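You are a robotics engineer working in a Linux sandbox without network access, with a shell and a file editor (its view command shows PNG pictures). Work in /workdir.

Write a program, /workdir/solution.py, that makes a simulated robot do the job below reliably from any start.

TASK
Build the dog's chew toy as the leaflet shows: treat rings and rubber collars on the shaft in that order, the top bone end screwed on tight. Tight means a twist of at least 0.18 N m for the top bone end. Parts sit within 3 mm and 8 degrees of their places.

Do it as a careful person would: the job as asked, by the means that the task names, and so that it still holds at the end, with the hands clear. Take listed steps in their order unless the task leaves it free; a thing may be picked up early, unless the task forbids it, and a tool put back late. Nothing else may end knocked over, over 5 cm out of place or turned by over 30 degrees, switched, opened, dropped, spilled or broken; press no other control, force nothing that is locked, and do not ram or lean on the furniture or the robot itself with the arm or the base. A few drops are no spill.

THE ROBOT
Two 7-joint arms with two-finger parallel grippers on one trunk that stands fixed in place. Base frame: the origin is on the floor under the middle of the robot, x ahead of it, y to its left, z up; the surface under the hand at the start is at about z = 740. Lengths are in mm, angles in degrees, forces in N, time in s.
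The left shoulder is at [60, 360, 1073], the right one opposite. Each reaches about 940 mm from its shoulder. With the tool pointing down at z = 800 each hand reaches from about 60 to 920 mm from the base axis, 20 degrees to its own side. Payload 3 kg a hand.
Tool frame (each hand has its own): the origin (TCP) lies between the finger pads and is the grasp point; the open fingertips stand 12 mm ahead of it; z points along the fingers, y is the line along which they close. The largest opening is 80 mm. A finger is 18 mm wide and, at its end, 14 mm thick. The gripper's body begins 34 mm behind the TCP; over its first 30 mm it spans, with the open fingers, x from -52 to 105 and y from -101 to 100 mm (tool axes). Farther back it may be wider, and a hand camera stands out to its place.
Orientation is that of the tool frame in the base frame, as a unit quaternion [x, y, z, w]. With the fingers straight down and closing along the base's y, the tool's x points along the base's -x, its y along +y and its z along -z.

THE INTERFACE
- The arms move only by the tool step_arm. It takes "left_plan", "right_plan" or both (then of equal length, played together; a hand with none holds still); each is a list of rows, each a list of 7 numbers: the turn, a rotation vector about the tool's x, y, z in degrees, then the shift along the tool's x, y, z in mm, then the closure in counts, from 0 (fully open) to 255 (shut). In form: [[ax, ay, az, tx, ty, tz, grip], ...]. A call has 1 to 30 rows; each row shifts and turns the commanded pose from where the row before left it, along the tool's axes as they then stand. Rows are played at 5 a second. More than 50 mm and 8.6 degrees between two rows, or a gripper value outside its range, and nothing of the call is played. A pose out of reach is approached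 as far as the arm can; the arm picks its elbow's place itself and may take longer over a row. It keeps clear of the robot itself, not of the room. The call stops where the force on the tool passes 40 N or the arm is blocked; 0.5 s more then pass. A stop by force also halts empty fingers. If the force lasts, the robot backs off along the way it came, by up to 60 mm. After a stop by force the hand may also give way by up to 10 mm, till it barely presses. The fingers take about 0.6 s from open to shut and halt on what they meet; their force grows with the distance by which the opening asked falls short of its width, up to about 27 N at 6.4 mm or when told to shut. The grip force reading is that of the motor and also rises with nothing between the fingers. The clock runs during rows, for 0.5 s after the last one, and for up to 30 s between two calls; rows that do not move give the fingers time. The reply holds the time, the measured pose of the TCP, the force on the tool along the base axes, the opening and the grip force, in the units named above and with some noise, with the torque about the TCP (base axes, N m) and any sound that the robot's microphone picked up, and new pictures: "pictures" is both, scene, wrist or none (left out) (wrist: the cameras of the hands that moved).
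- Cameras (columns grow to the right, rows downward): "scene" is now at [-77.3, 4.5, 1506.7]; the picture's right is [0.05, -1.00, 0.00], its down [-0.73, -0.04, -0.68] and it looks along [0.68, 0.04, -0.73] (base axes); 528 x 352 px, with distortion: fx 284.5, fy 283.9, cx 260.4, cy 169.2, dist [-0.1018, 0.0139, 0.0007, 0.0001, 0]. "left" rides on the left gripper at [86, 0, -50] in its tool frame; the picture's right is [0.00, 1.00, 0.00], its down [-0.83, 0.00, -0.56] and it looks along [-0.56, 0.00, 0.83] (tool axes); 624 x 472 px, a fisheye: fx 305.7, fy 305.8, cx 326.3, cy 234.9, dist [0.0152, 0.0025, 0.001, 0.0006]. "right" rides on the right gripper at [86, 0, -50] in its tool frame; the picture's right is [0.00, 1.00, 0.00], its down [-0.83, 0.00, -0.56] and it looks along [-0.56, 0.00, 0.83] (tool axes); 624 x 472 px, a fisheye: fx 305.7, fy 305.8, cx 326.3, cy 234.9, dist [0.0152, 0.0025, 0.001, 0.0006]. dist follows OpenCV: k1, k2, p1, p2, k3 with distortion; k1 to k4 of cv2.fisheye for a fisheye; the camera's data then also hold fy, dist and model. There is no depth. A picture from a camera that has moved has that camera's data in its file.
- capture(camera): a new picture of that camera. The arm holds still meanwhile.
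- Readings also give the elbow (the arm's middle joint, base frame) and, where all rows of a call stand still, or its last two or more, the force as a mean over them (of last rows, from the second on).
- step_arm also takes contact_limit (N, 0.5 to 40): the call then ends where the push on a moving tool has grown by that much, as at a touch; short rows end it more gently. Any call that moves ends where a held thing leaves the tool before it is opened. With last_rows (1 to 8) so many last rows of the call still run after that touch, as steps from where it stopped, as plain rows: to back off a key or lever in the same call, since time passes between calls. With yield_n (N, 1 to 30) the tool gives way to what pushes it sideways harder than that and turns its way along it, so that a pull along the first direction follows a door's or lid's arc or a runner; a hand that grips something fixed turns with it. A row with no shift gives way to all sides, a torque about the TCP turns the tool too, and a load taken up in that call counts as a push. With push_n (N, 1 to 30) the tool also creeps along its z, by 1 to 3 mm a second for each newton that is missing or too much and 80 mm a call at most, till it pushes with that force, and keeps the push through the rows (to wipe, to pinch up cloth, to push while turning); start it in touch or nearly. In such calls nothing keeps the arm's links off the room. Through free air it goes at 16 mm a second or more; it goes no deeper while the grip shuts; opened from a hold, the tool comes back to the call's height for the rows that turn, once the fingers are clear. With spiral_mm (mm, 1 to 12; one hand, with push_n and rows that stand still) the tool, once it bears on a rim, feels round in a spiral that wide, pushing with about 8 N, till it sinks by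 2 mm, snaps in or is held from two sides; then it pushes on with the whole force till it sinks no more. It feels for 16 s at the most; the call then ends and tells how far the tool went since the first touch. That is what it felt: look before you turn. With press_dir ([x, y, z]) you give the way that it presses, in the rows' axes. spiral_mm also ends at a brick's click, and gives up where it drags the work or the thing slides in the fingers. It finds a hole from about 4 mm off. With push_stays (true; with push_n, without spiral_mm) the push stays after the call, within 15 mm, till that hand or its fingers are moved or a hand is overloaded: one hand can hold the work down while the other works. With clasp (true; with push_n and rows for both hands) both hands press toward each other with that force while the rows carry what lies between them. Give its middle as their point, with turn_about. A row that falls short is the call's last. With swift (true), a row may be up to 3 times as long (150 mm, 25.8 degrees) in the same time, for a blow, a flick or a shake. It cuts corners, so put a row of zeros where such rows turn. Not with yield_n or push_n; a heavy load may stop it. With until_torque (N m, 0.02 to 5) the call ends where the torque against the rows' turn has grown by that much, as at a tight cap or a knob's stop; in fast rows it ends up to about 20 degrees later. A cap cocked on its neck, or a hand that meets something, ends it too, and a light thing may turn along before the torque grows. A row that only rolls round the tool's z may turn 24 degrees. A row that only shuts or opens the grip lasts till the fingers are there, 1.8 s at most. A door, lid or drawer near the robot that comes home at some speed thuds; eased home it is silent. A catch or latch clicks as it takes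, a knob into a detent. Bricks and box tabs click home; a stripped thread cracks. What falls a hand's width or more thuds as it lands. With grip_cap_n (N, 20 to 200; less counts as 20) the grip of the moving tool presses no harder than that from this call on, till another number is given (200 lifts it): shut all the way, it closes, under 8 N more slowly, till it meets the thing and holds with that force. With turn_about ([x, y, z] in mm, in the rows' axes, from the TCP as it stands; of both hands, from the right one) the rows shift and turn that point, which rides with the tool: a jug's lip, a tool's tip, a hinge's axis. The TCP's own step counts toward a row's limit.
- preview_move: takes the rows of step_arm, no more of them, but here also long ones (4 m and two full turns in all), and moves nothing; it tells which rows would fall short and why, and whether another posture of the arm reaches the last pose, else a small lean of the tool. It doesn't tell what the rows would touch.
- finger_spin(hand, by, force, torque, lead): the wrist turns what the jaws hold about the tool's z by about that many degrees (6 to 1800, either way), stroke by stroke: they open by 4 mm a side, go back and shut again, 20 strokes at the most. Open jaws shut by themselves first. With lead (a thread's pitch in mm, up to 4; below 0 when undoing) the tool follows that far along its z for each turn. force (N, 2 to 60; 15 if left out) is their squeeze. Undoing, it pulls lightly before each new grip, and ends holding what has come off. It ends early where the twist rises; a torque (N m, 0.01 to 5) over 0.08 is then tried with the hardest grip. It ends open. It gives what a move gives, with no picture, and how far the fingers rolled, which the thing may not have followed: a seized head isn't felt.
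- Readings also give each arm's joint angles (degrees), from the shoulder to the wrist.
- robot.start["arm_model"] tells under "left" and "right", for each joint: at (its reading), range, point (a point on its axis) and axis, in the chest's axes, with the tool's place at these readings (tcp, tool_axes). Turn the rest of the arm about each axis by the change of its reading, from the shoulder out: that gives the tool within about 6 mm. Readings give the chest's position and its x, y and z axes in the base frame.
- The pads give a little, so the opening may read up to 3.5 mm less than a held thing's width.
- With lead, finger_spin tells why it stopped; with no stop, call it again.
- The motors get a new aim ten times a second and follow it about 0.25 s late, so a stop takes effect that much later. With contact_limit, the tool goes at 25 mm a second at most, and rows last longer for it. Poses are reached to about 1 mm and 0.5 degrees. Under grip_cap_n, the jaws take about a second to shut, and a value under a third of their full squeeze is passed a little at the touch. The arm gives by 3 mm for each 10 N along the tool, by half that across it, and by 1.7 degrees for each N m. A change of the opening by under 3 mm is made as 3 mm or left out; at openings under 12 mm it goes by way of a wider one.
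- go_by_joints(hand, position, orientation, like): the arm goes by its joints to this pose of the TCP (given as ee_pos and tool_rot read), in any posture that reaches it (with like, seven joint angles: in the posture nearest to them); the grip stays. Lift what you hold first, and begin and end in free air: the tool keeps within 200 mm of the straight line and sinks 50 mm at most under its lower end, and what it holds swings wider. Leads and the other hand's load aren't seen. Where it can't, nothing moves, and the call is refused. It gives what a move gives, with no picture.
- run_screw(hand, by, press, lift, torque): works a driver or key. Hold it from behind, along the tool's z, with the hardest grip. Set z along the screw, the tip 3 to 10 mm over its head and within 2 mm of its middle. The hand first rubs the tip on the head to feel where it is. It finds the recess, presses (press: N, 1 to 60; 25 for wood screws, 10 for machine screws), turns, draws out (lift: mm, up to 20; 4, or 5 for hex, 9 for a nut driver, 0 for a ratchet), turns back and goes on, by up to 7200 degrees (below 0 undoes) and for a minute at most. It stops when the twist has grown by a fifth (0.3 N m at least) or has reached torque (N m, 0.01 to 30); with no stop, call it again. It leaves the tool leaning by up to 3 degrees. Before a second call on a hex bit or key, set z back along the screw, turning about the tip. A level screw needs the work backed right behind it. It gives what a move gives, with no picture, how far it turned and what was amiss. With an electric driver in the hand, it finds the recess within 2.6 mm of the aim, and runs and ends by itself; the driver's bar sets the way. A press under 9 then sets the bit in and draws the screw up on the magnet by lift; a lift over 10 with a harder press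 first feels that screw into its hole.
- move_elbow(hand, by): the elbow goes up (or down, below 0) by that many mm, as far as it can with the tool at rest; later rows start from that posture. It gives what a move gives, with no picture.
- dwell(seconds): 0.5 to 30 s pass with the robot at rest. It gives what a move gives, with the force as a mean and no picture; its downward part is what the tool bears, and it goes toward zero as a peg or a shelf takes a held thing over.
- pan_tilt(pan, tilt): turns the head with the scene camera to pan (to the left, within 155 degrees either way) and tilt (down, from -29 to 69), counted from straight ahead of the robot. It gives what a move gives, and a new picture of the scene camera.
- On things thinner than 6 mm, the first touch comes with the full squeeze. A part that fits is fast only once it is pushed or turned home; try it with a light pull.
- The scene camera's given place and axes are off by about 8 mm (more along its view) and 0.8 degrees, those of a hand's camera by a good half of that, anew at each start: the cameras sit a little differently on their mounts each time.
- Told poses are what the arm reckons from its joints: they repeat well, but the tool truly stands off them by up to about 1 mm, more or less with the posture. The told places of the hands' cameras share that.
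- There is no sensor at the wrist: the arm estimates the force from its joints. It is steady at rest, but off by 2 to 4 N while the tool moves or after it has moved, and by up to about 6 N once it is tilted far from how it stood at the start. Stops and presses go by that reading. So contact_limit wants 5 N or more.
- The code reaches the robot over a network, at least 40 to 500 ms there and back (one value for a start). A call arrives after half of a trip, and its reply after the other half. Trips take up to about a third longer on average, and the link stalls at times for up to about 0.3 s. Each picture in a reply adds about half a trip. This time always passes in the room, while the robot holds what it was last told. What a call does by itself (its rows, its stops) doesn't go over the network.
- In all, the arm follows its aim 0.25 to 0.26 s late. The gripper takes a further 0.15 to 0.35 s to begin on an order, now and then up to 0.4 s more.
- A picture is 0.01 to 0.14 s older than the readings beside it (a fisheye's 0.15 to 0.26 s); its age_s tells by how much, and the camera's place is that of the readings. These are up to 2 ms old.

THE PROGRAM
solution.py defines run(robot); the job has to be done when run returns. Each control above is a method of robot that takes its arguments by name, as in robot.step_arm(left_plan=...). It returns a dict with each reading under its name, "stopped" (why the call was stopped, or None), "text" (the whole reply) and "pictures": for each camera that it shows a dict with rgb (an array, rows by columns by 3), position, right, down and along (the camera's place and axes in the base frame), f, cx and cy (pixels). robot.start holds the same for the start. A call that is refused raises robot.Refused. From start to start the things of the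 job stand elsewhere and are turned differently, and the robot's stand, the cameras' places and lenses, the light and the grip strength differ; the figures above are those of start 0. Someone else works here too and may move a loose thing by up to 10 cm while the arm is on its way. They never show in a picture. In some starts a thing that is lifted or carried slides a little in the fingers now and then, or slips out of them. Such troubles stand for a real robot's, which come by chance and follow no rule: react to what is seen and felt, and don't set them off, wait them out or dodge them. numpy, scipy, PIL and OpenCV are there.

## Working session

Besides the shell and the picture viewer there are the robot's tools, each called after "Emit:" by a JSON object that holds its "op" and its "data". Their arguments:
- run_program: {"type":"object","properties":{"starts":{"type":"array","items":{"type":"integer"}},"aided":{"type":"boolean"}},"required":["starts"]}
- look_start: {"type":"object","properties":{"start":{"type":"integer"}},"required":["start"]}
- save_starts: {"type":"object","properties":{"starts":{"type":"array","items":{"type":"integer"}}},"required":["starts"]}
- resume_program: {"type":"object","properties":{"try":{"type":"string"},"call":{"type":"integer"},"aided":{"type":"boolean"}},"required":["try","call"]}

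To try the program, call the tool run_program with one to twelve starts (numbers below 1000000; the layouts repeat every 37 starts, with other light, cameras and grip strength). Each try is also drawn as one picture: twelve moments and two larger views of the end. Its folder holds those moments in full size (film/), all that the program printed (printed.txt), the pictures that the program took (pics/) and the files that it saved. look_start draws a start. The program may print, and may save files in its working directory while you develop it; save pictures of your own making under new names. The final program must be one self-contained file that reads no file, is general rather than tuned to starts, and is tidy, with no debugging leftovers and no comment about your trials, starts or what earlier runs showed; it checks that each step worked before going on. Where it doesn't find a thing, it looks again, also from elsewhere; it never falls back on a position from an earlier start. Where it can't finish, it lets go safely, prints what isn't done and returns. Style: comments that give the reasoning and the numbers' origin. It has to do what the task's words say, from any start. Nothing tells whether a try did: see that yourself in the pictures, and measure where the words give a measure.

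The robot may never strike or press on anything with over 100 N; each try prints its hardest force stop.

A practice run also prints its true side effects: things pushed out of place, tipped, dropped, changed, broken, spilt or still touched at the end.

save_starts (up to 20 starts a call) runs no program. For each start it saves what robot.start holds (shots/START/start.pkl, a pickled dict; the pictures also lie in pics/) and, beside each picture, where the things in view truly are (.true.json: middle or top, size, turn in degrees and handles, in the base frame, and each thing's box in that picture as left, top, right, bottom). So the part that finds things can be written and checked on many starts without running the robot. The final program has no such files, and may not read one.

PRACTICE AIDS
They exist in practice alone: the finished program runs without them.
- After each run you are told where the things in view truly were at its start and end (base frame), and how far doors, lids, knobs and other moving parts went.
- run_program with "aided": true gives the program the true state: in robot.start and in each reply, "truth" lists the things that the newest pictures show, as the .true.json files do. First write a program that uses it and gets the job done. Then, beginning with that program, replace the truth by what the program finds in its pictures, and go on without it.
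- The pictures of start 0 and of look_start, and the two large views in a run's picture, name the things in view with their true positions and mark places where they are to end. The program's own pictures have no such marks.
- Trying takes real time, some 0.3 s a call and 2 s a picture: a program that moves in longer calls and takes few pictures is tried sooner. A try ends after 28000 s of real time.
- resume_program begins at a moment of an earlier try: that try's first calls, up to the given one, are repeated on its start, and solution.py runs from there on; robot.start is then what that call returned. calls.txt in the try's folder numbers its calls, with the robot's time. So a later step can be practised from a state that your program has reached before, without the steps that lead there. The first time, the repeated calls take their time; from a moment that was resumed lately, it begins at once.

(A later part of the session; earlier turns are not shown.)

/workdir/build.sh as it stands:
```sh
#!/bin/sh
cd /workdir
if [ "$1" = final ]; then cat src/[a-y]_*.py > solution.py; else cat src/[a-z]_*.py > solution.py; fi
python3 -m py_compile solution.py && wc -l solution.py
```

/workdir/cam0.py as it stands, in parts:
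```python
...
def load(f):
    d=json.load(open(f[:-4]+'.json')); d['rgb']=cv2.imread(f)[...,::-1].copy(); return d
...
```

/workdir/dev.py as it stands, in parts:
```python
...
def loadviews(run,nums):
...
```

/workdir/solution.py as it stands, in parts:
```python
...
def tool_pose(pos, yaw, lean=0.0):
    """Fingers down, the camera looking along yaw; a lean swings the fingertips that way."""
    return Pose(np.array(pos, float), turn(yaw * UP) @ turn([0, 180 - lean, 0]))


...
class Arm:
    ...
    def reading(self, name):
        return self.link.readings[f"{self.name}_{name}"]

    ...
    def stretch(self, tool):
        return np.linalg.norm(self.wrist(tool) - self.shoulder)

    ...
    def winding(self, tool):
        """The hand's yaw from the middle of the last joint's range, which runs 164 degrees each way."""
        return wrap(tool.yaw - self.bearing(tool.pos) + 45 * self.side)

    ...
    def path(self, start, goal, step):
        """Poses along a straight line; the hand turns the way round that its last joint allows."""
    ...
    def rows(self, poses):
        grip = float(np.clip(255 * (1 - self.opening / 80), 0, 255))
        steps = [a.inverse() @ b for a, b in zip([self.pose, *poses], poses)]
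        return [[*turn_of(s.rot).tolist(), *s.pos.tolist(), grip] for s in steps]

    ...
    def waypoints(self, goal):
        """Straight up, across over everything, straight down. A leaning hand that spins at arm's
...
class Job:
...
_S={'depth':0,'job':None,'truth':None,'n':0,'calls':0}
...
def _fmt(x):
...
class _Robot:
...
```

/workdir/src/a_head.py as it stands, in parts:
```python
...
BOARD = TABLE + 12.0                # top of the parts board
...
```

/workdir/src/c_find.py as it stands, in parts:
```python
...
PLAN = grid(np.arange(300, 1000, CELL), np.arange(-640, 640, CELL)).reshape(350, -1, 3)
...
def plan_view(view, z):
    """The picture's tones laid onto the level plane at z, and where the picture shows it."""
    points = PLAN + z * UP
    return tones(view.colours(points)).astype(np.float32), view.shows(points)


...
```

Emit:
{"op": "run_program", "data": {"starts": [23,24,25,26,27,28,29,30,31,32,33,34], "aided": true}}

```text
start 23: the program ran to its end; ended at 896 s after 553 calls; force stops 0; side effects: none; picture: runs/024_start23/film.png
truly, at the start (base frame, mm): bone shaft middle [687.0, -74.0, 819.0], turned -88.0 degrees; rawhide ring middle [786.0, -250.0, 756.0], turned 99.0 degrees; blue rubber collar middle [636.0, 196.0, 759.0], turned 93.0 degrees; sweet potato ring middle [786.0, 131.0, 756.0], turned -2.0 degrees; green rubber collar middle [582.0, -163.0, 759.0], turned 126.0 degrees; sweet potato ring middle [658.0, -339.0, 756.0], turned 79.0 degrees; purple rubber collar middle [605.0, -40.0, 759.0], turned 124.0 degrees; rawhide ring middle [803.0, -40.0, 756.0], turned 29.0 degrees; red rubber collar middle [709.0, 30.0, 759.0], turned -151.0 degrees; top bone end middle [832.0, -142.0, 765.0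], turned 74.0 degrees; chew toy parts board middle [737.0, -72.0, 746.0], turned -88.0 degrees
truly, at the end (base frame, mm): bone shaft middle [687.0, -75.0, 819.0], turned -102.0 degrees; rawhide ring middle [687.0, -75.0, 854.0], turned 91.0 degrees; blue rubber collar middle [687.0, -75.0, 794.0], turned 76.0 degrees; sweet potato ring middle [688.0, -75.0, 830.0], turned -32.0 degrees; green rubber collar middle [688.0, -75.0, 818.0], turned 112.0 degrees; sweet potato ring middle [688.0, -75.0, 806.0], turned 85.0 degrees; purple rubber collar middle [687.0, -75.0, 842.0], turned 156.0 degrees; rawhide ring middle [687.0, -75.0, 782.0], turned 71.0 degrees; red rubber collar middle [687.0, -76.0, 866.0], turned 176.0 degrees; top bone end middle [687.0, -75.0, 887.0], turned 74.0 degrees
the rawhide ring is on the shaft
the blue collar is on the shaft
the sweet potato ring is not where it was
the sweet potato ring is on the shaft
the green collar is on the shaft
the sweet potato ring is on the shaft
the purple collar is on the shaft
the rawhide ring is on the shaft
the red collar is on the shaft
the top bone end is not where it was
the top has gone 15 degrees past snug, under 0.50 N m
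done: the chew toy is built and its top is tight

start 24: the program ran to its end; ended at 742 s after 453 calls; force stops 0; side effects: none; picture: runs/024_start24/film.png
truly, at the start (base frame, mm): bone shaft middle [631.0, -26.0, 819.0], turned -90.0 degrees; rawhide ring middle [766.0, -191.0, 756.0], turned -152.0 degrees; blue rubber collar middle [584.0, 81.0, 759.0], turned -26.0 degrees; sweet potato ring middle [704.0, 63.0, 756.0], turned 147.0 degrees; green rubber collar middle [602.0, -185.0, 759.0], turned -5.0 degrees; sweet potato ring middle [517.0, -142.0, 755.0], turned -136.0 degrees; purple rubber collar middle [568.0, 233.0, 759.0], turned 167.0 degrees; rawhide ring middle [789.0, 187.0, 756.0], turned 23.0 degrees; red rubber collar middle [804.0, 78.0, 759.0], turned -179.0 degrees; top bone end middle [795.0, -76.0, 765.0], turned 45.0 degrees; chew toy parts board middle [681.0, -26.0, 746.0], turned -90.0 degrees; chew toy leaflet middle [972.0, -112.0, 873.0], turned -85.0 degrees
truly, at the end (base frame, mm): bone shaft middle [630.0, -29.0, 819.0], turned 69.0 degrees; rawhide ring middle [630.0, -28.0, 782.0], turned 18.0 degrees; blue rubber collar middle [630.0, -29.0, 794.0], turned 150.0 degrees; sweet potato ring middle [630.0, -28.0, 806.0], turned -53.0 degrees; green rubber collar middle [631.0, -29.0, 818.0], turned 161.0 degrees; sweet potato ring middle [631.0, -29.0, 830.0], turned 39.0 degrees; purple rubber collar middle [631.0, -29.0, 842.0], turned -45.0 degrees; rawhide ring middle [630.0, -29.0, 854.0], turned 173.0 degrees; red rubber collar middle [631.0, -29.0, 866.0], turned -22.0 degrees; top bone end middle [630.0, -29.0, 887.0], turned -106.0 degrees
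the rawhide ring is on the shaft
the blue collar is on the shaft
the sweet potato ring is on the shaft
the green collar is on the shaft
the sweet potato ring is on the shaft
the purple collar is on the shaft
the rawhide ring is on the shaft
the red collar is on the shaft
the top has gone 12 degrees past snug, under 0.78 N m
done: the chew toy is built and its top is tight

start 25: the program ran to its end; ended at 844 s after 498 calls; force stops 0; side effects: none; picture: runs/024_start25/film.png
truly, at the start (base frame, mm): bone shaft middle [685.0, -18.0, 819.0], turned -87.0 degrees; rawhide ring middle [878.0, -57.0, 756.0], turned -88.0 degrees; blue rubber collar middle [568.0, -7.0, 757.0], turned 51.0 degrees; sweet potato ring middle [766.0, -38.0, 756.0], turned 107.0 degrees; green rubber collar middle [667.0, -287.0, 759.0], turned 94.0 degrees; sweet potato ring middle [652.0, 104.0, 756.0], turned -22.0 degrees; purple rubber collar middle [602.0, -86.0, 759.0], turned 24.0 degrees; rawhide ring middle [764.0, 86.0, 756.0], turned -6.0 degrees; red rubber collar middle [852.0, -230.0, 759.0], turned 37.0 degrees; top bone end middle [843.0, 129.0, 765.0], turned -91.0 degrees; chew toy parts board middle [735.0, -16.0, 746.0], turned -87.0 degrees
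truly, at the end (base frame, mm): bone shaft middle [687.0, -16.0, 819.0], turned 83.0 degrees; rawhide ring middle [688.0, -17.0, 854.0], turned 164.0 degrees; blue rubber collar middle [687.0, -17.0, 794.0], turned -127.0 degrees; sweet potato ring middle [688.0, -17.0, 806.0], turned -85.0 degrees; green rubber collar middle [688.0, -17.0, 818.0], turned -105.0 degrees; sweet potato ring middle [688.0, -17.0, 830.0], turned 154.0 degrees; purple rubber collar middle [687.0, -17.0, 842.0], turned 172.0 degrees; rawhide ring middle [687.0, -16.0, 782.0], turned 173.0 degrees; red rubber collar middle [688.0, -17.0, 866.0], turned -156.0 degrees; top bone end middle [687.0, -16.0, 887.0], turned 85.0 degrees
truly, parts that move: brown carton back top flap turns from 90 (shut) to 0 (open) degrees: 0 at the start, 0 to 0 on the way, 0 at the end; brown carton right top flap turns from 90 (shut) to 0 (open) degrees: -0 at the start, -0 to -0 on the way, -0 at the end
the rawhide ring is on the shaft
the blue collar is on the shaft
the sweet potato ring is on the shaft
the green collar is on the shaft
the sweet potato ring is on the shaft
the purple collar is on the shaft
the rawhide ring is on the shaft
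the red collar is on the shaft
the top has gone 9 degrees past snug, under 0.66 N m
done: the chew toy is built and its top is tight

start 26: the program ran to its end; ended at 865 s after 472 calls; force stops 0; side effects: none; picture: runs/024_start26/film.png
truly, at the start (base frame, mm): bone shaft middle [689.0, 81.0, 819.0], turned -91.0 degrees; rawhide ring middle [766.0, -70.0, 756.0], turned -161.0 degrees; blue rubber collar middle [583.0, -65.0, 759.0], turned 162.0 degrees; sweet potato ring middle [824.0, 211.0, 756.0], turned -26.0 degrees; green rubber collar middle [634.0, 191.0, 759.0], turned 165.0 degrees; sweet potato ring middle [586.0, 117.0, 756.0], turned -57.0 degrees; purple rubber collar middle [592.0, 12.0, 759.0], turned 11.0 degrees; rawhide ring middle [700.0, 304.0, 756.0], turned 90.0 degrees; red rubber collar middle [857.0, 18.0, 759.0], turned -52.0 degrees; top bone end middle [824.0, 100.0, 765.0], turned -12.0 degrees; chew toy parts board middle [739.0, 81.0, 746.0], turned -91.0 degrees
truly, at the end (base frame, mm): bone shaft middle [694.0, 81.0, 819.0], turned 77.0 degrees; rawhide ring middle [694.0, 82.0, 782.0], turned 0.0 degrees; blue rubber collar middle [693.0, 81.0, 794.0], turned -45.0 degrees; sweet potato ring middle [693.0, 82.0, 830.0], turned 135.0 degrees; green rubber collar middle [694.0, 82.0, 818.0], turned -13.0 degrees; sweet potato ring middle [694.0, 82.0, 806.0], turned 115.0 degrees; purple rubber collar middle [694.0, 82.0, 842.0], turned 160.0 degrees; rawhide ring middle [693.0, 82.0, 854.0], turned -111.0 degrees; red rubber collar middle [693.0, 82.0, 866.0], turned 115.0 degrees; top bone end middle [694.0, 81.0, 887.0], turned 77.0 degrees
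the rawhide ring is on the shaft
the blue collar is on the shaft
the sweet potato ring is on the shaft
the green collar is on the shaft
the sweet potato ring is on the shaft
the purple collar is on the shaft
the rawhide ring is on the shaft
the red collar is on the shaft
the top has gone 26 degrees past snug, under 0.63 N m
done: the chew toy is built and its top is tight

start 27: the program ran to its end; ended at 830 s after 481 calls; force stops 0; side effects: none; picture: runs/024_start27/film.png
truly, at the start (base frame, mm): bone shaft middle [635.0, 30.0, 819.0], turned -90.0 degrees; rawhide ring middle [776.0, -173.0, 756.0], turned -179.0 degrees; blue rubber collar middle [520.0, 83.0, 758.0], turned 124.0 degrees; sweet potato ring middle [680.0, 239.0, 756.0], turned 101.0 degrees; green rubber collar middle [517.0, -61.0, 756.0], turned 163.0 degrees; sweet potato ring middle [527.0, -186.0, 756.0], turned 83.0 degrees; purple rubber collar middle [626.0, 127.0, 759.0], turned -163.0 degrees; rawhide ring middle [800.0, 147.0, 756.0], turned 126.0 degrees; red rubber collar middle [694.0, -173.0, 759.0], turned -91.0 degrees; top bone end middle [807.0, 55.0, 765.0], turned 6.0 degrees; chew toy parts board middle [685.0, 30.0, 746.0], turned -90.0 degrees
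truly, at the end (base frame, mm): bone shaft middle [637.0, 31.0, 819.0], turned 82.0 degrees; rawhide ring middle [637.0, 31.0, 854.0], turned -11.0 degrees; blue rubber collar middle [637.0, 31.0, 794.0], turned -80.0 degrees; sweet potato ring middle [636.0, 31.0, 830.0], turned -95.0 degrees; green rubber collar middle [637.0, 31.0, 818.0], turned -12.0 degrees; sweet potato ring middle [636.0, 31.0, 806.0], turned -112.0 degrees; purple rubber collar middle [637.0, 31.0, 842.0], turned 22.0 degrees; rawhide ring middle [636.0, 31.0, 782.0], turned -65.0 degrees; red rubber collar middle [636.0, 31.0, 866.0], turned 67.0 degrees; top bone end middle [637.0, 31.0, 887.0], turned 77.0 degrees
the rawhide ring is on the shaft
the blue collar is on the shaft
the sweet potato ring is not where it was
the sweet potato ring is on the shaft
the green collar is on the shaft
the sweet potato ring is on the shaft
the purple collar is on the shaft
the rawhide ring is on the shaft
the red collar is on the shaft
the top has gone 17 degrees past snug, under 0.80 N m
done: the chew toy is built and its top is tight

start 28: the program ran to its end; ended at 1174 s after 587 calls; force stops 0; side effects: none; picture: runs/024_start28/film.png
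truly, at the start (base frame, mm): bone shaft middle [635.0, 27.0, 819.0], turned -88.0 degrees; rawhide ring middle [812.0, -96.0, 756.0], turned -153.0 degrees; blue rubber collar middle [589.0, 233.0, 759.0], turned -58.0 degrees; sweet potato ring middle [778.0, 227.0, 756.0], turned 59.0 degrees; green rubber collar middle [525.0, -180.0, 756.0], turned 91.0 degrees; sweet potato ring middle [551.0, -25.0, 756.0], turned -35.0 degrees; purple rubber collar middle [528.0, 126.0, 759.0], turned 23.0 degrees; rawhide ring middle [809.0, 154.0, 756.0], turned -91.0 degrees; red rubber collar middle [818.0, -6.0, 759.0], turned -161.0 degrees; top bone end middle [706.0, -160.0, 765.0], turned 143.0 degrees; chew toy parts board middle [685.0, 29.0, 746.0], turned -88.0 degrees
truly, at the end (base frame, mm): bone shaft middle [631.0, 27.0, 819.0], turned 74.0 degrees; rawhide ring middle [632.0, 26.0, 854.0], turned 0.0 degrees; blue rubber collar middle [631.0, 27.0, 794.0], turned 114.0 degrees; sweet potato ring middle [631.0, 27.0, 830.0], turned -155.0 degrees; green rubber collar middle [631.0, 27.0, 818.0], turned -104.0 degrees; sweet potato ring middle [631.0, 27.0, 806.0], turned 117.0 degrees; purple rubber collar middle [631.0, 27.0, 842.0], turned -176.0 degrees; rawhide ring middle [632.0, 27.0, 782.0], turned 70.0 degrees; red rubber collar middle [631.0, 27.0, 866.0], turned -21.0 degrees; top bone end middle [631.0, 27.0, 887.0], turned 72.0 degrees
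truly, parts that move: brown carton front top flap turns from 90 (shut) to 0 (open) degrees: 0 at the start, 0 to 0 on the way, 0 at the end
the rawhide ring is on the shaft
the blue collar is on the shaft
the sweet potato ring is on the shaft
the green collar is no longer between the fingers
the green collar is no longer between the fingers
the green collar is no longer between the fingers
the green collar is on the shaft
the sweet potato ring is on the shaft
the purple collar is on the shaft
the rawhide ring is no longer between the fingers
the red collar is no longer between the fingers
the red collar is on the shaft
the top has gone 23 degrees past snug, under 0.44 N m
done: the chew toy is built and its top is tight

start 29: the program ran to its end; ended at 1061 s after 554 calls; force stops 0; side effects: none; picture: runs/024_start29/film.png
truly, at the start (base frame, mm): bone shaft middle [685.0, -103.0, 819.0], turned 125.0 degrees; rawhide ring middle [860.0, -121.0, 756.0], turned -33.0 degrees; blue rubber collar middle [581.0, 163.0, 759.0], turned -109.0 degrees; sweet potato ring middle [746.0, 141.0, 756.0], turned 78.0 degrees; green rubber collar middle [597.0, -58.0, 759.0], turned 79.0 degrees; sweet potato ring middle [633.0, -316.0, 756.0], turned 160.0 degrees; purple rubber collar middle [594.0, 56.0, 759.0], turned 170.0 degrees; rawhide ring middle [836.0, 126.0, 756.0], turned 140.0 degrees; red rubber collar middle [850.0, -241.0, 759.0], turned -178.0 degrees; top bone end middle [702.0, 23.0, 765.0], turned -154.0 degrees; chew toy parts board middle [732.0, -81.0, 746.0], turned -91.0 degrees
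truly, at the end (base frame, mm): bone shaft middle [685.0, -102.0, 819.0], turned 121.0 degrees; rawhide ring middle [684.0, -102.0, 782.0], turned 35.0 degrees; blue rubber collar middle [684.0, -102.0, 794.0], turned -75.0 degrees; sweet potato ring middle [685.0, -102.0, 830.0], turned 106.0 degrees; green rubber collar middle [685.0, -102.0, 818.0], turned -17.0 degrees; sweet potato ring middle [685.0, -103.0, 806.0], turned 179.0 degrees; purple rubber collar middle [685.0, -102.0, 842.0], turned -155.0 degrees; rawhide ring middle [685.0, -103.0, 854.0], turned 165.0 degrees; red rubber collar middle [685.0, -102.0, 866.0], turned -177.0 degrees; top bone end middle [685.0, -102.0, 887.0], turned -56.0 degrees
the rawhide ring is on the shaft
the blue collar is on the shaft
the sweet potato ring is on the shaft
the green collar is not on its seat
the green collar is on the shaft
the sweet potato ring is on the shaft
the purple collar is on the shaft
the rawhide ring is on the shaft
the red collar is on the shaft
the top has gone 17 degrees past snug, under 0.75 N m
done: the chew toy is built and its top is tight

start 30: the program ran to its end; ended at 853 s after 468 calls; force stops 0; side effects: none; picture: runs/024_start30/film.png
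truly, at the start (base frame, mm): bone shaft middle [630.0, 130.0, 819.0], turned -173.0 degrees; rawhide ring middle [667.0, -44.0, 756.0], turned -3.0 degrees; blue rubber collar middle [522.0, 252.0, 757.0], turned 64.0 degrees; sweet potato ring middle [792.0, 293.0, 756.0], turned 133.0 degrees; green rubber collar middle [541.0, -102.0, 759.0], turned -136.0 degrees; sweet potato ring middle [529.0, 59.0, 756.0], turned -64.0 degrees; purple rubber collar middle [536.0, 322.0, 759.0], turned 123.0 degrees; rawhide ring middle [809.0, 3.0, 756.0], turned -39.0 degrees; red rubber collar middle [644.0, 63.0, 759.0], turned -7.0 degrees; top bone end middle [665.0, 260.0, 765.0], turned -163.0 degrees; chew toy parts board middle [684.0, 117.0, 746.0], turned -92.0 degrees; chew toy leaflet middle [975.0, -35.0, 873.0], turned -90.0 degrees
truly, at the end (base frame, mm): bone shaft middle [630.0, 128.0, 819.0], turned -174.0 degrees; rawhide ring middle [630.0, 128.0, 782.0], turned 46.0 degrees; blue rubber collar middle [630.0, 128.0, 794.0], turned -3.0 degrees; sweet potato ring middle [630.0, 128.0, 830.0], turned 77.0 degrees; green rubber collar middle [630.0, 128.0, 818.0], turned -80.0 degrees; sweet potato ring middle [630.0, 128.0, 806.0], turned -24.0 degrees; purple rubber collar middle [630.0, 128.0, 842.0], turned 56.0 degrees; rawhide ring middle [630.0, 128.0, 854.0], turned 15.0 degrees; red rubber collar middle [630.0, 128.0, 866.0], turned -33.0 degrees; top bone end middle [630.0, 128.0, 887.0], turned -168.0 degrees
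the rawhide ring is on the shaft
the blue collar is on the shaft
the sweet potato ring is not where it was
the sweet potato ring is on the shaft
the green collar is on the shaft
the sweet potato ring is on the shaft
the purple collar is on the shaft
the rawhide ring is on the shaft
the red collar is on the shaft
the top has gone 11 degrees past snug, under 0.72 N m
done: the chew toy is built and its top is tight

start 31: the program ran to its end; ended at 877 s after 434 calls; force stops 0; side effects: none; picture: runs/024_start31/film.png
truly, at the start (base frame, mm): bone shaft middle [635.0, 80.0, 819.0], turned -90.0 degrees; rawhide ring middle [786.0, -102.0, 756.0], turned 151.0 degrees; blue rubber collar middle [622.0, 272.0, 759.0], turned -27.0 degrees; sweet potato ring middle [727.0, 294.0, 756.0], turned -157.0 degrees; green rubber collar middle [570.0, -166.0, 759.0], turned 168.0 degrees; sweet potato ring middle [541.0, -24.0, 756.0], turned 54.0 degrees; purple rubber collar middle [583.0, 371.0, 759.0], turned 139.0 degrees; rawhide ring middle [793.0, 200.0, 756.0], turned -5.0 degrees; red rubber collar middle [808.0, 60.0, 759.0], turned 0.0 degrees; top bone end middle [718.0, -1.0, 765.0], turned -85.0 degrees; chew toy parts board middle [685.0, 80.0, 746.0], turned -90.0 degrees; chew toy leaflet middle [1015.0, -75.0, 873.0], turned -92.0 degrees
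truly, at the end (base frame, mm): bone shaft middle [635.0, 80.0, 819.0], turned 72.0 degrees; rawhide ring middle [635.0, 81.0, 854.0], turned -57.0 degrees; blue rubber collar middle [635.0, 81.0, 794.0], turned 133.0 degrees; sweet potato ring middle [636.0, 80.0, 830.0], turned -8.0 degrees; green rubber collar middle [635.0, 80.0, 818.0], turned -48.0 degrees; sweet potato ring middle [636.0, 80.0, 806.0], turned -123.0 degrees; purple rubber collar middle [635.0, 81.0, 842.0], turned -86.0 degrees; rawhide ring middle [635.0, 81.0, 782.0], turned 147.0 degrees; red rubber collar middle [635.0, 81.0, 866.0], turned 154.0 degrees; top bone end middle [635.0, 80.0, 887.0], turned 71.0 degrees
the rawhide ring is on the shaft
the blue collar is on the shaft
the sweet potato ring is on the shaft
the green collar is on the shaft
the sweet potato ring is on the shaft
the purple collar is on the shaft
the rawhide ring is on the shaft
the red collar is on the shaft
the top has gone 17 degrees past snug, under 0.44 N m
done: the chew toy is built and its top is tight

start 32: the program ran to its end; ended at 954 s after 574 calls; force stops 0; side effects: none; picture: runs/024_start32/film.png
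truly, at the start (base frame, mm): bone shaft middle [685.0, 30.0, 819.0], turned -90.0 degrees; rawhide ring middle [848.0, -108.0, 756.0], turned -112.0 degrees; blue rubber collar middle [673.0, 320.0, 759.0], turned -118.0 degrees; sweet potato ring middle [854.0, 159.0, 756.0], turned -161.0 degrees; green rubber collar middle [570.0, -26.0, 758.0], turned 71.0 degrees; sweet potato ring middle [580.0, 52.0, 756.0], turned 80.0 degrees; purple rubber collar middle [568.0, 202.0, 757.0], turned 84.0 degrees; rawhide ring middle [860.0, 24.0, 756.0], turned 113.0 degrees; red rubber collar middle [691.0, -105.0, 759.0], turned 161.0 degrees; top bone end middle [723.0, 171.0, 765.0], turned -109.0 degrees; chew toy parts board middle [735.0, 30.0, 746.0], turned -90.0 degrees
truly, at the end (base frame, mm): bone shaft middle [687.0, 30.0, 819.0], turned 79.0 degrees; rawhide ring middle [687.0, 30.0, 782.0], turned 69.0 degrees; blue rubber collar middle [687.0, 30.0, 794.0], turned 33.0 degrees; sweet potato ring middle [687.0, 30.0, 830.0], turned 5.0 degrees; green rubber collar middle [687.0, 30.0, 818.0], turned 13.0 degrees; sweet potato ring middle [687.0, 30.0, 806.0], turned -101.0 degrees; purple rubber collar middle [687.0, 30.0, 842.0], turned 105.0 degrees; rawhide ring middle [687.0, 30.0, 854.0], turned -73.0 degrees; red rubber collar middle [687.0, 30.0, 866.0], turned -40.0 degrees; top bone end middle [687.0, 30.0, 887.0], turned -97.0 degrees
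the rawhide ring is not where it was
the rawhide ring is on the shaft
the blue collar is on the shaft
the sweet potato ring is on the shaft
the green collar is on the shaft
the sweet potato ring is on the shaft
the purple collar is on the shaft
the rawhide ring is on the shaft
the red collar is on the shaft
the top has gone 13 degrees past snug, under 0.63 N m
done: the chew toy is built and its top is tight

start 33: the program ran to its end; ended at 811 s after 377 calls; force stops 0; side effects: gnaw ring3 is still touched; picture: runs/024_start33/film.png
truly, at the start (base frame, mm): bone shaft middle [687.0, 64.0, 819.0], turned 6.0 degrees; rawhide ring middle [695.0, -178.0, 756.0], turned -3.0 degrees; blue rubber collar middle [584.0, 37.0, 759.0], turned -173.0 degrees; sweet potato ring middle [767.0, 142.0, 756.0], turned 15.0 degrees; green rubber collar middle [678.0, 138.0, 759.0], turned -137.0 degrees; sweet potato ring middle [565.0, -216.0, 755.0], turned -124.0 degrees; purple rubber collar middle [633.0, 213.0, 759.0], turned -18.0 degrees; rawhide ring middle [858.0, -10.0, 756.0], turned 125.0 degrees; red rubber collar middle [768.0, -99.0, 759.0], turned 54.0 degrees; top bone end middle [833.0, -169.0, 765.0], turned 89.0 degrees; chew toy parts board middle [735.0, 7.0, 746.0], turned -92.0 degrees
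truly, at the end (base frame, mm): bone shaft middle [687.0, 65.0, 819.0], turned 4.0 degrees; rawhide ring middle [695.0, -178.0, 756.0], turned -3.0 degrees; blue rubber collar middle [584.0, 37.0, 759.0], turned -173.0 degrees; sweet potato ring middle [767.0, 142.0, 756.0], turned 15.0 degrees; green rubber collar middle [678.0, 138.0, 759.0], turned -137.0 degrees; sweet potato ring middle [565.0, -216.0, 755.0], turned -124.0 degrees; purple rubber collar middle [633.0, 213.0, 759.0], turned -18.0 degrees; rawhide ring middle [427.0, -500.0, 1020.0], turned -69.0 degrees; red rubber collar middle [768.0, -99.0, 759.0], turned 54.0 degrees; top bone end middle [833.0, -169.0, 765.0], turned 89.0 degrees
the shaft is not to be seen standing on its board
the shaft is not to be seen standing on its board
the shaft is not to be seen standing on its board
the shaft is not to be seen standing on its board
the shaft is not to be seen standing on its board
the shaft is not to be seen standing on its board
the shaft is not to be seen standing on its board
there is no room to set the rawhide ring down
there is no room to set the rawhide ring down
not done: put the rawhide ring on, put the blue collar on, put the sweet potato ring on, put the green collar on, put the sweet potato ring on, put the purple collar on, put the rawhide ring on, put the red collar on, screw the top bone end on tight

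start 34: the program ran to its end; ended at 960 s after 478 calls; force stops 0; side effects: none; picture: runs/024_start34/film.png
truly, at the start (base frame, mm): bone shaft middle [681.0, -110.0, 819.0], turned 79.0 degrees; rawhide ring middle [779.0, -304.0, 756.0], turned 9.0 degrees; blue rubber collar middle [643.0, 194.0, 759.0], turned 175.0 degrees; sweet potato ring middle [807.0, 143.0, 756.0], turned -93.0 degrees; green rubber collar middle [629.0, -212.0, 759.0], turned 36.0 degrees; sweet potato ring middle [590.0, -66.0, 756.0], turned -171.0 degrees; purple rubber collar middle [565.0, -148.0, 757.0], turned -82.0 degrees; rawhide ring middle [732.0, 108.0, 756.0], turned -103.0 degrees; red rubber collar middle [879.0, -95.0, 759.0], turned 46.0 degrees; top bone end middle [799.0, -63.0, 765.0], turned 103.0 degrees; chew toy parts board middle [728.0, -82.0, 746.0], turned -86.0 degrees
truly, at the end (base frame, mm): bone shaft middle [675.0, -113.0, 819.0], turned -119.0 degrees; rawhide ring middle [675.0, -113.0, 782.0], turned 175.0 degrees; blue rubber collar middle [675.0, -113.0, 794.0], turned -29.0 degrees; sweet potato ring middle [675.0, -114.0, 830.0], turned 57.0 degrees; green rubber collar middle [675.0, -113.0, 818.0], turned -163.0 degrees; sweet potato ring middle [675.0, -114.0, 806.0], turned -30.0 degrees; purple rubber collar middle [675.0, -113.0, 842.0], turned 87.0 degrees; rawhide ring middle [675.0, -113.0, 854.0], turned 45.0 degrees; red rubber collar middle [675.0, -113.0, 866.0], turned 166.0 degrees; top bone end middle [675.0, -113.0, 887.0], turned -117.0 degrees
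the rawhide ring is on the shaft
the blue collar is on the shaft
the sweet potato ring is on the shaft
the green collar is on the shaft
the sweet potato ring is on the shaft
the purple collar is on the shaft
the rawhide ring is on the shaft
the red collar is on the shaft
the top has gone 23 degrees past snug, under 0.56 N m
done: the chew toy is built and its top is tight
```

```bash
cd /workdir; cut -c1-230 runs/024_start33/log.txt | grep -v "travel" | head -90
```

```text
   0.0 c0    stand_back
   0.0 c0    look_around 0
   0.0 c0      survey 0
  30.1 c14       -> [6]  
  30.1 c14     calibrate [6]
  30.1 c14       ->  None right [0. 0. 0.] [0.0, 0.0, 0.0] None left [0. 0. 0.] [0.0, 0.0, 0.0] None 
  30.1 c14     survey 1
  62.6 c28       -> [6]  
  62.6 c28     calibrate [6]
  62.6 c28       ->  None right [0. 0. 0.] [0.0, 0.0, 0.0] None left [0. 0. 0.] [0.0, 0.0, 0.0] None 
  62.6 c28     survey 2
  96.8 c43       -> [6]  
  96.8 c43     calibrate [6]
  96.8 c43       ->  None right [0. 0. 0.] [0.0, 0.0, 0.0] None left [0. 0. 0.] [0.0, 0.0, 0.0] None 
  96.8 c43     !! the shaft is not to be seen standing on its board
  96.8 c43   stand_back
  96.8 c43   look_around 1
  96.8 c43     survey 1
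 128.4 c57       -> [6]  
 128.4 c57     calibrate [6]
 128.4 c57       ->  None right [0. 0. 0.] [0.0, 0.0, 0.0] None left [0. 0. 0.] [0.0, 0.0, 0.0] None 
 128.4 c57     survey 2
 162.6 c72       -> [6]  
 162.6 c72     calibrate [6]
 162.6 c72       ->  None right [0. 0. 0.] [0.0, 0.0, 0.0] None left [0. 0. 0.] [0.0, 0.0, 0.0] None 
 162.6 c72     survey 0
 196.4 c87       -> [6]  
 196.4 c87     calibrate [6]
 196.4 c87       ->  None right [0. 0. 0.] [0.0, 0.0, 0.0] None left [0. 0. 0.] [0.0, 0.0, 0.0] None 
 196.4 c87     !! the shaft is not to be seen standing on its board
 196.4 c87   stand_back
 196.4 c87   look_around 2
 196.4 c87     survey 2
 232.5 c102      -> [6]  
 232.5 c102    calibrate [6]
 232.5 c102      ->  None right [0. 0. 0.] [0.0, 0.0, 0.0] None left [0. 0. 0.] [0.0, 0.0, 0.0] None 
 232.5 c102    survey 0
 266.1 c117      -> [6]  
 266.1 c117    calibrate [6]
 266.1 c117      ->  None right [0. 0. 0.] [0.0, 0.0, 0.0] None left [0. 0. 0.] [0.0, 0.0, 0.0] None 
 266.1 c117    survey 1
 298.0 c132      -> [6]  
 298.0 c132    calibrate [6]
 298.0 c132      ->  None right [0. 0. 0.] [0.0, 0.0, 0.0] None left [0. 0. 0.] [0.0, 0.0, 0.0] None 
 298.0 c132    !! the shaft is not to be seen standing on its board
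 298.0 c132  stand_back
 298.0 c132  look_around 3
 298.0 c132    survey 0
 332.4 c147      -> [6]  
 332.4 c147    calibrate [6]
 332.4 c147      ->  None right [0. 0. 0.] [0.0, 0.0, 0.0] None left [0. 0. 0.] [0.0, 0.0, 0.0] None 
 332.4 c147    survey 1
 364.9 c161      -> [6]  
 364.9 c161    calibrate [6]
 364.9 c161      ->  None right [0. 0. 0.] [0.0, 0.0, 0.0] None left [0. 0. 0.] [0.0, 0.0, 0.0] None 
 364.9 c161    survey 2
 397.9 c175      -> [6]  
 397.9 c175    calibrate [6]
 397.9 c175      ->  None right [0. 0. 0.] [0.0, 0.0, 0.0] None left [0. 0. 0.] [0.0, 0.0, 0.0] None 
 397.9 c175    !! the shaft is not to be seen standing on its board
 397.9 c175  stand_back
 397.9 c175  look_around 4
 397.9 c175    survey 1
 430.5 c190      -> [6]  
 430.5 c190    calibrate [6]
 430.5 c190      ->  None right [0. 0. 0.] [0.0, 0.0, 0.0] None left [0. 0. 0.] [0.0, 0.0, 0.0] None 
 430.5 c190    survey 2
 466.2 c205      -> [6]  
 466.2 c205    calibrate [6]
 466.2 c205      ->  None right [0. 0. 0.] [0.0, 0.0, 0.0] None left [0. 0. 0.] [0.0, 0.0, 0.0] None 
 466.2 c205    survey 0
 500.2 c219      -> [6]  
 500.2 c219    calibrate [6]
 500.2 c219      ->  None right [0. 0. 0.] [0.0, 0.0, 0.0] None left [0. 0. 0.] [0.0, 0.0, 0.0] None 
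 500.2 c219    !! the shaft is not to be seen standing on its board
 500.2 c219  stand_back
 500.2 c219  look_around 5
 500.2 c219    survey 2
 533.7 c233      -> [6]  
 533.7 c233    calibrate [6]
 533.7 c233      ->  None right [0. 0. 0.] [0.0, 0.0, 0.0] None left [0. 0. 0.] [0.0, 0.0, 0.0] None 
 533.7 c233    survey 0
 567.9 c247      -> [6]  
 567.9 c247    calibrate [6]
 567.9 c247      ->  None right [0. 0. 0.] [0.0, 0.0, 0.0] None left [0. 0. 0.] [0.0, 0.0, 0.0] None 
 567.9 c247    survey 1
 601.4 c262      -> [6]  
 601.4 c262    calibrate [6]
 601.4 c262      ->  None right [0. 0. 0.] [0.0, 0.0, 0.0] None left [0. 0. 0.] [0.0, 0.0, 0.0] None 
 601.4 c262    !! the shaft is not to be seen standing on its board
```

```bash
cd /workdir; cut -c1-230 runs/024_start33/log.txt | grep -v "travel" | tail -52; cat > a_.py <<'EOF'
from t7 import *
run='runs/024_start33'; V=loadviews(run,[1,2,3,4,5,6])
votes=np.zeros(PLAN.shape[:2]); ims=[]
for view in V:
    tone,seen=plan_view(view,BOARD)
    grey = seen & (abs(tone[..., 0] + 0.04) < 0.13) & (abs(tone[..., 1]) < 0.17) & (tone[..., 2] < 4.9)
    votes+=2.0*grey-seen
    m=seen&(abs(PLAN[...,0]-735)<140)&(abs(PLAN[...,1])<300); print(np.percentile(tone[m],[10,50,90],axis=0).T.ravel())
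top=np.vstack([np.hstack([cv2.resize(v.rgb[...,::-1],None,fx=.7,fy=.7) for v in V[i:i+3]]) for i in(0,3)])
bot=np.zeros((350,top.shape[1],3)); bot[:,:640]=255*(votes>0)[::-1,::-1,None]
cv2.imwrite('v/a.png',np.vstack([top,bot]).astype(np.uint8))
EOF
python3 a_.py
```

```text
 737.8 c321        -> True count 0 
                    shaft@[688.6  64.5 752. ] y5.7 t0.0 q0.84 err[1.6 0.5 0. ] yaw-0.3
                    rawhide@[ 696.4 -178.3  752. ] y-0.0 t0.0 q0.79 err[ 1.4 -0.3  0.5]
                    rawhide@[859.5 -10.2 752. ] y-0.0 t0.0 q0.76 err[ 1.5 -0.2  0.5]
                    blue@[584.8  37.4 752. ] y-0.0 t0.0 q0.72 err[0.8 0.4 0.5]
                    potato@[767.8 142.9 752. ] y-0.0 t0.0 q0.78 err[0.8 0.9 0.5]
                    potato@[ 567.5 -215.4  753.4] y-0.2 t24.9 q0.73 err[0.6 0.7 2.4] truetilt26
                    green@[679.3 137.9 752. ] y-0.0 t0.0 q0.73 err[ 1.3 -0.1  0.5]
                    purple@[633.9 213.2 752. ] y0.0 t0.0 q0.74 err[0.9 0.2 0.5]
                    red@[769.8 -98.6 752. ] y0.0 t0.0 q0.75 err[1.8 0.4 0.5]
                    top@[ 834.3 -168.9  752. ] y88.5 t0.0 q0.86 err[1.3 0.1 0. ] yaw-0.5 cpu14
 737.8 c321      ->  [733.1  12.7 752. ] y-1.1 t0.0 right [3.7 0.1 1.8] [-0.19, -0.28, -0.04] [0.019999999552965164, 0.15000000596046448, 4.179999828338623] left [-1.8  1.2 -1.6] [0.4, -0.14, 0.13] [-0.009999999776482582, 0.119999
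 737.8 c321    locate [6]
 737.8 c321      -> True count 0 
                    shaft@[687.4  64.9 752. ] y5.5 t0.0 q0.84 err[ 0.4  0.9 -0. ] yaw-0.5
                    rawhide@[ 695.4 -177.7  752. ] y-0.0 t0.0 q0.82 err[0.4 0.3 0.5]
                    rawhide@[857.7  -9.7 752. ] y0.0 t0.0 q0.78 err[-0.3  0.3  0.5]
                    blue@[584.   37.5 752. ] y-0.0 t0.0 q0.77 err[-0.   0.5  0.5]
                    potato@[766.5 142.8 752. ] y-0.0 t0.0 q0.78 err[-0.5  0.8  0.5]
                    potato@[ 567.4 -215.4  751.4] y-0.3 t25.4 q0.74 err[0.5 0.6 0.5] truetilt26
                    green@[678.5 137.9 752. ] y0.0 t0.0 q0.76 err[ 0.5 -0.1  0.5]
                    purple@[633.3 213.1 752. ] y-0.0 t0.0 q0.77 err[0.3 0.1 0.5]
                    red@[768.4 -98.4 752. ] y0.0 t0.0 q0.76 err[0.4 0.6 0.5]
                    top@[ 833.  -168.3  752. ] y88.6 t0.0 q0.87 err[ 0.   0.7 -0. ] yaw-0.4 cpu9
 737.8 c321  fetch rawhide
 737.8 c321    move_toy rawhide@[857.7  -9.7 752. ] y0.0 t0.0 79.69
 737.8 c321      -> False  
 737.8 c321    approach right rawhide@[857.7  -9.7 752. ] y0.0 t0.0 grip(c74 gap64.0 [ 0.   0.  16.5] y-170.0 t34.0)
 776.8 c326      confirm rawhide@[857.7  -9.7 752. ] y0.0 t0.0 v133 [9]
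 776.8 c326        search rawhide@[857.4 -10.4 752. ] y0.0 t0.0 [v133] 0.95
 776.8 c326        -> 0.82 rawhide@[857.4 -10.4 752. ] y0.0 t0.0 err[-0.6 -0.4  0.5] 
 778.5 c328      confirm rawhide@[857.4 -10.4 752. ] y0.0 t0.0 v134 [9]
 778.5 c328        search rawhide@[857.2 -10.5 752. ] y0.0 t0.0 [v134] 0.9
 778.5 c328        -> 0.18 rawhide@[857.2 -10.5 752. ] y0.0 t0.0 err[-0.8 -0.5  0.5] 
 778.5 c328      -> True  
 778.5 c328    take right rawhide@[857.2 -10.5 752. ] y0.0 t0.0 grip(c74 gap64.0 [ 0.   0.  16.5] y-170.0 t34.0)
 778.5 c328      right.feel_to [857.2 -10.5 778.5] y-170.0 t34.0 limit=7
 780.8 c329        -> False [857.5 -11.4 779.2] y-169.8 t33.9 F[-1.6, -1.4, 1.6] M[0.12, 0.1, 0.07] gap64.0 gf0.0 q7 -176.3 w122 
 780.8 c329      right.sink_to [857.2 -10.5 768.5] y-170.0 t34.0
 785.3 c333        ->  [857.  -10.4 769.1] y-170.3 t33.9 F[-0.8, -0.6, 0.0] M[0.0, 0.02, 0.0] gap64.0 gf0.1 q7 -174.5 w121 
 785.3 c333      right.set_fingers 0.00
 787.8 c334        ->  [857.6 -11.2 768.3] y-170.3 t34.3 F[-1.7, -1.1, 0.9] M[0.04, 0.06, 0.0] gap48.7 gf25.7 q7 -174.3 w121 
 787.8 c334      ->  [857.6 -11.2 768.3] y-170.3 t34.3 F[-1.7, -1.1, 0.9] M[0.04, 0.06, 0.0] gap48.7 gf25.7 q7 -174.3 w121 
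 787.8 c334    set_aside right
 787.8 c354      !! there is no room to set the rawhide ring down
 787.8 c354    !! there is no room to set the rawhide ring down
 787.8 c354  leave
 787.8 c354    stand_back
 787.8 c354    set_aside right
 787.8 c374      !! there is no room to set the rawhide ring down
 810.7 c377    stand_back
 810.7 c377  END cpu 56.105531388 MB 214
[0.01 0.02 0.15 0.15 0.17 0.32 3.95 4.08 4.35]
[0.01 0.03 0.15 0.15 0.17 0.33 3.99 4.13 4.61]
[0.01 0.02 0.15 0.15 0.17 0.35 3.94 4.08 4.62]
[-0.03 -0.01  0.12  0.09  0.12  0.27  3.9   4.09  4.35]
[-0.04 -0.01  0.13  0.12  0.16  0.3   3.75  3.87  4.61]
[-0.03 -0.01  0.13  0.1   0.13  0.31  4.05  4.17  4.8 ]
```

View /workdir/v/a.png

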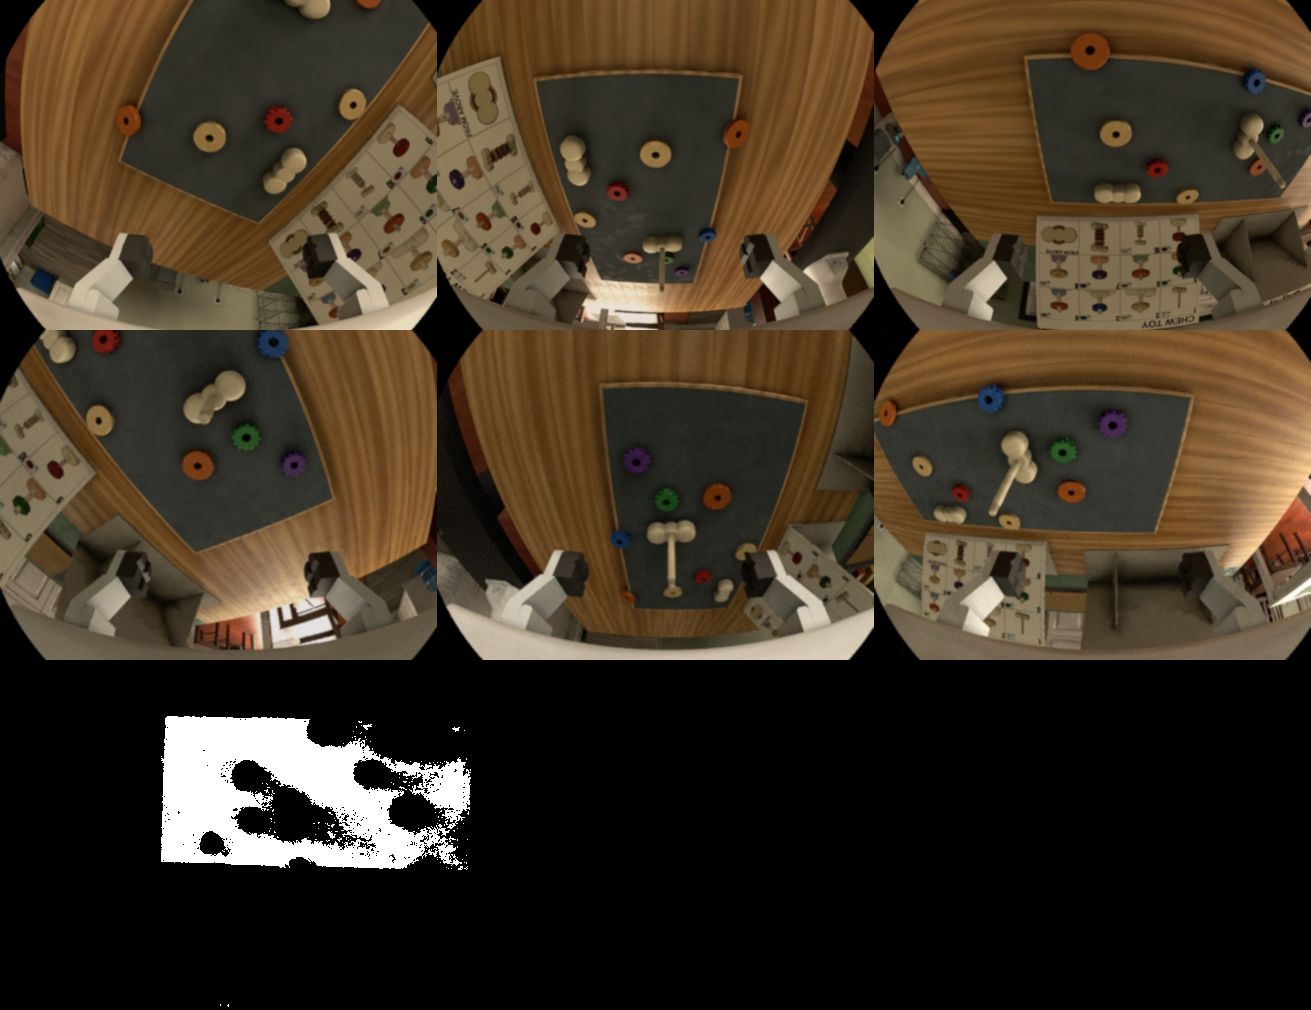

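```bash
cd /workdir; cat > exp_prev.py <<'EOF'

def run(robot):
    import pickle
    r=_Robot(robot); now=robot.start; r.start=pickle.load(open('/workdir/shots/33/start.pkl','rb'))
    job=Job(r); job.link.readings=now; _S['job']=job; arm=job.arms[0]; arm.opening=0
    print(r.start['arm_model']['right']['range'], arm.reading('joint angles'), arm.stretch(arm.pose))
    for goal in (tool_pose([740,-90,768.5],-160,-34), tool_pose([700,-250,768.5],-170,-34)):
        stops=[arm.pose,*arm.waypoints(goal)]
        poses=[pose for a,b in zip(stops,stops[1:]) for pose in arm.path(a,b,200)]
        print([(_fmt(p),round(arm.stretch(p)),round(arm.winding(p))) for p in poses])
        print(robot.preview_move(right_plan=arm.rows(poses))['text'][:900])
EOF
./build.sh; cat exp_prev.py >> solution.py; grep -n "preview" runs/024_start33/calls.txt | head -3; sed -n 332,338p runs/024_start33/calls.txt | cut -c1-200
```

```text
1742 solution.py
323:323 768.6 s preview_move
335:335 788.1 s preview_move
336:336 788.4 s preview_move
332 784.1 s step_arm
333 785.3 s step_arm
334 787.8 s step_arm
335 788.1 s preview_move
336 788.4 s preview_move
337 788.6 s preview_move
338 788.8 s preview_move
```

Emit:
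{"op": "resume_program", "data": {"try": "024_start33", "call": 334, "aided": true}}

```text
start 33: the program ran to its end; ended at 788 s after 2 calls; force stops 0; side effects: gnaw ring3 is still touched; gnaw shaft is still touched; picture: runs/025_start33/film.png
truly, at the start (base frame, mm): bone shaft middle [687.0, 64.0, 819.0], turned 6.0 degrees; rawhide ring middle [695.0, -178.0, 756.0], turned -3.0 degrees; blue rubber collar middle [584.0, 37.0, 759.0], turned -173.0 degrees; sweet potato ring middle [767.0, 142.0, 756.0], turned 15.0 degrees; green rubber collar middle [678.0, 138.0, 759.0], turned -137.0 degrees; sweet potato ring middle [565.0, -216.0, 755.0], turned -124.0 degrees; purple rubber collar middle [633.0, 213.0, 759.0], turned -18.0 degrees; rawhide ring middle [858.0, -10.0, 756.0], turned 125.0 degrees; red rubber collar middle [768.0, -99.0, 759.0], turned 54.0 degrees; top bone end middle [833.0, -169.0, 765.0], turned 89.0 degrees; chew toy parts board middle [735.0, 7.0, 746.0], turned -92.0 degrees
truly, at the end (base frame, mm): bone shaft middle [687.0, 68.0, 820.0], turned 5.0 degrees; rawhide ring middle [695.0, -178.0, 756.0], turned -3.0 degrees; blue rubber collar middle [584.0, 37.0, 759.0], turned -173.0 degrees; sweet potato ring middle [767.0, 142.0, 756.0], turned 15.0 degrees; green rubber collar middle [678.0, 138.0, 759.0], turned -137.0 degrees; sweet potato ring middle [565.0, -216.0, 755.0], turned -124.0 degrees; purple rubber collar middle [633.0, 213.0, 759.0], turned -18.0 degrees; rawhide ring middle [858.0, -11.0, 757.0], turned 125.0 degrees; red rubber collar middle [768.0, -99.0, 759.0], turned 54.0 degrees; top bone end middle [833.0, -169.0, 765.0], turned 89.0 degrees; chew toy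 parts board middle [735.0, 7.0, 746.0], turned -92.0 degrees; chew toy leaflet middle [1047.0, -155.0, 873.0], turned -90.0 degrees; carton leaflet middle [1081.0, 360.0, 873.0], turned 90.0 degrees
[[-164.0, 164.0], [-99.0, 99.0], [-164.0, 164.0], [6.0, 174.0], [-164.0, 164.0], [-33.0, 179.0], [-209.0, 119.0]] [-138.6, -84.8, 144.3, 45.5, 38.8, 24.9, -174.3] 707.178438318671
[('[857.5 -11.3 946. ] y-170.3 t34.3', 684, 121), ('[740. -90. 946.] y-160.0 t34.0', 543, 133), ('[740.  -90.  768.5] y-160.0 t34.0', 573, 133)]
right hand would fall short: row 3 (row 3: joint 3, 7 at its end (1 is at the shoulder); short by 112.0 mm and 1.0 degrees; another posture of the arm reaches the last pose)
[('[857.5 -11.3 946. ] y-170.3 t34.3', 684, 121), ('[ 778.8 -130.7  946. ] y-170.2 t34.2', 566, 127), ('[ 700. -250.  946.] y-170.0 t34.0', 461, 135), ('[ 700.  -250.   768.5] y-170.0 t34.0', 495, 135)]
right hand would fall short: row 4 (row 4: joint 3, 7 at its end (1 is at the shoulder); short by 179.0 mm and 1.0 degrees; another posture of the arm reaches the last pose)
```

```bash
cd /workdir; python3 col.py 2>&1 | cut -c1-250
```

```text
board                  72 [60.5 64.  63. ] raw [-0.13 -0.04  0.02 -0.06  0.02  0.14  4.08  4.32  4.58] rel [0. 0. 0. 0. 0. 0. 0. 0. 0.]
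wood                   68 [124.    89.75  57.5 ] raw [0.22 0.3  0.4  0.31 0.39 0.61 4.5  4.9  5.19] rel [0.3  0.34 0.4  0.29 0.37 0.53 0.3  0.56 0.82]
bone                   122 [178.5  165.75 134.75] raw [0.   0.08 0.14 0.12 0.21 0.3  4.95 5.24 5.5 ] rel [0.09 0.13 0.15 0.14 0.19 0.21 0.76 0.93 1.11]
rawhide ring           124 [163.25 137.5   91.25] raw [0.05 0.16 0.23 0.21 0.38 0.47 4.72 5.15 5.51] rel [0.14 0.21 0.25 0.21 0.37 0.4  0.46 0.84 1.  ]
blue rubber collar     50 [ 46.25  72.75 114.75] raw [-0.58 -0.37 -0.1  -0.52 -0.4   0.02  4.19  4.83  5.06] rel [-0.5  -0.32 -0.07 -0.51 -0.45 -0.04 -0.08  0.47  0.75]
sweet potato ring      125 [147.5  80.   41. ] raw [0.3  0.56 0.65 0.14 0.59 0.91 4.67 5.06 5.42] rel [0.33 0.61 0.67 0.12 0.57 0.83 0.44 0.74 0.94]
purple rubber collar   49 [81.  56.  97.5] raw [ 0.02  0.32  0.41 -0.68 -0.51 -0.07  4.11  4.68  4.93] rel [ 0.05  0.39  0.47 -0.67 -0.56 -0.11 -0.13  0.39  0.53]
red rubber collar      61 [114.5  41.5  33.5] raw [ 0.1   0.95  1.23 -0.02  0.13  0.4   4.21  4.82  5.19] rel [ 0.16  1.01  1.26  0.01  0.1   0.34 -0.    0.54  0.72]
green rubber collar    57 [48.5 90.  50. ] raw [-0.73 -0.53 -0.16  0.14  0.52  0.69  4.12  4.61  4.89] rel [-0.65 -0.49 -0.12  0.13  0.51  0.65 -0.14  0.27  0.48]
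```

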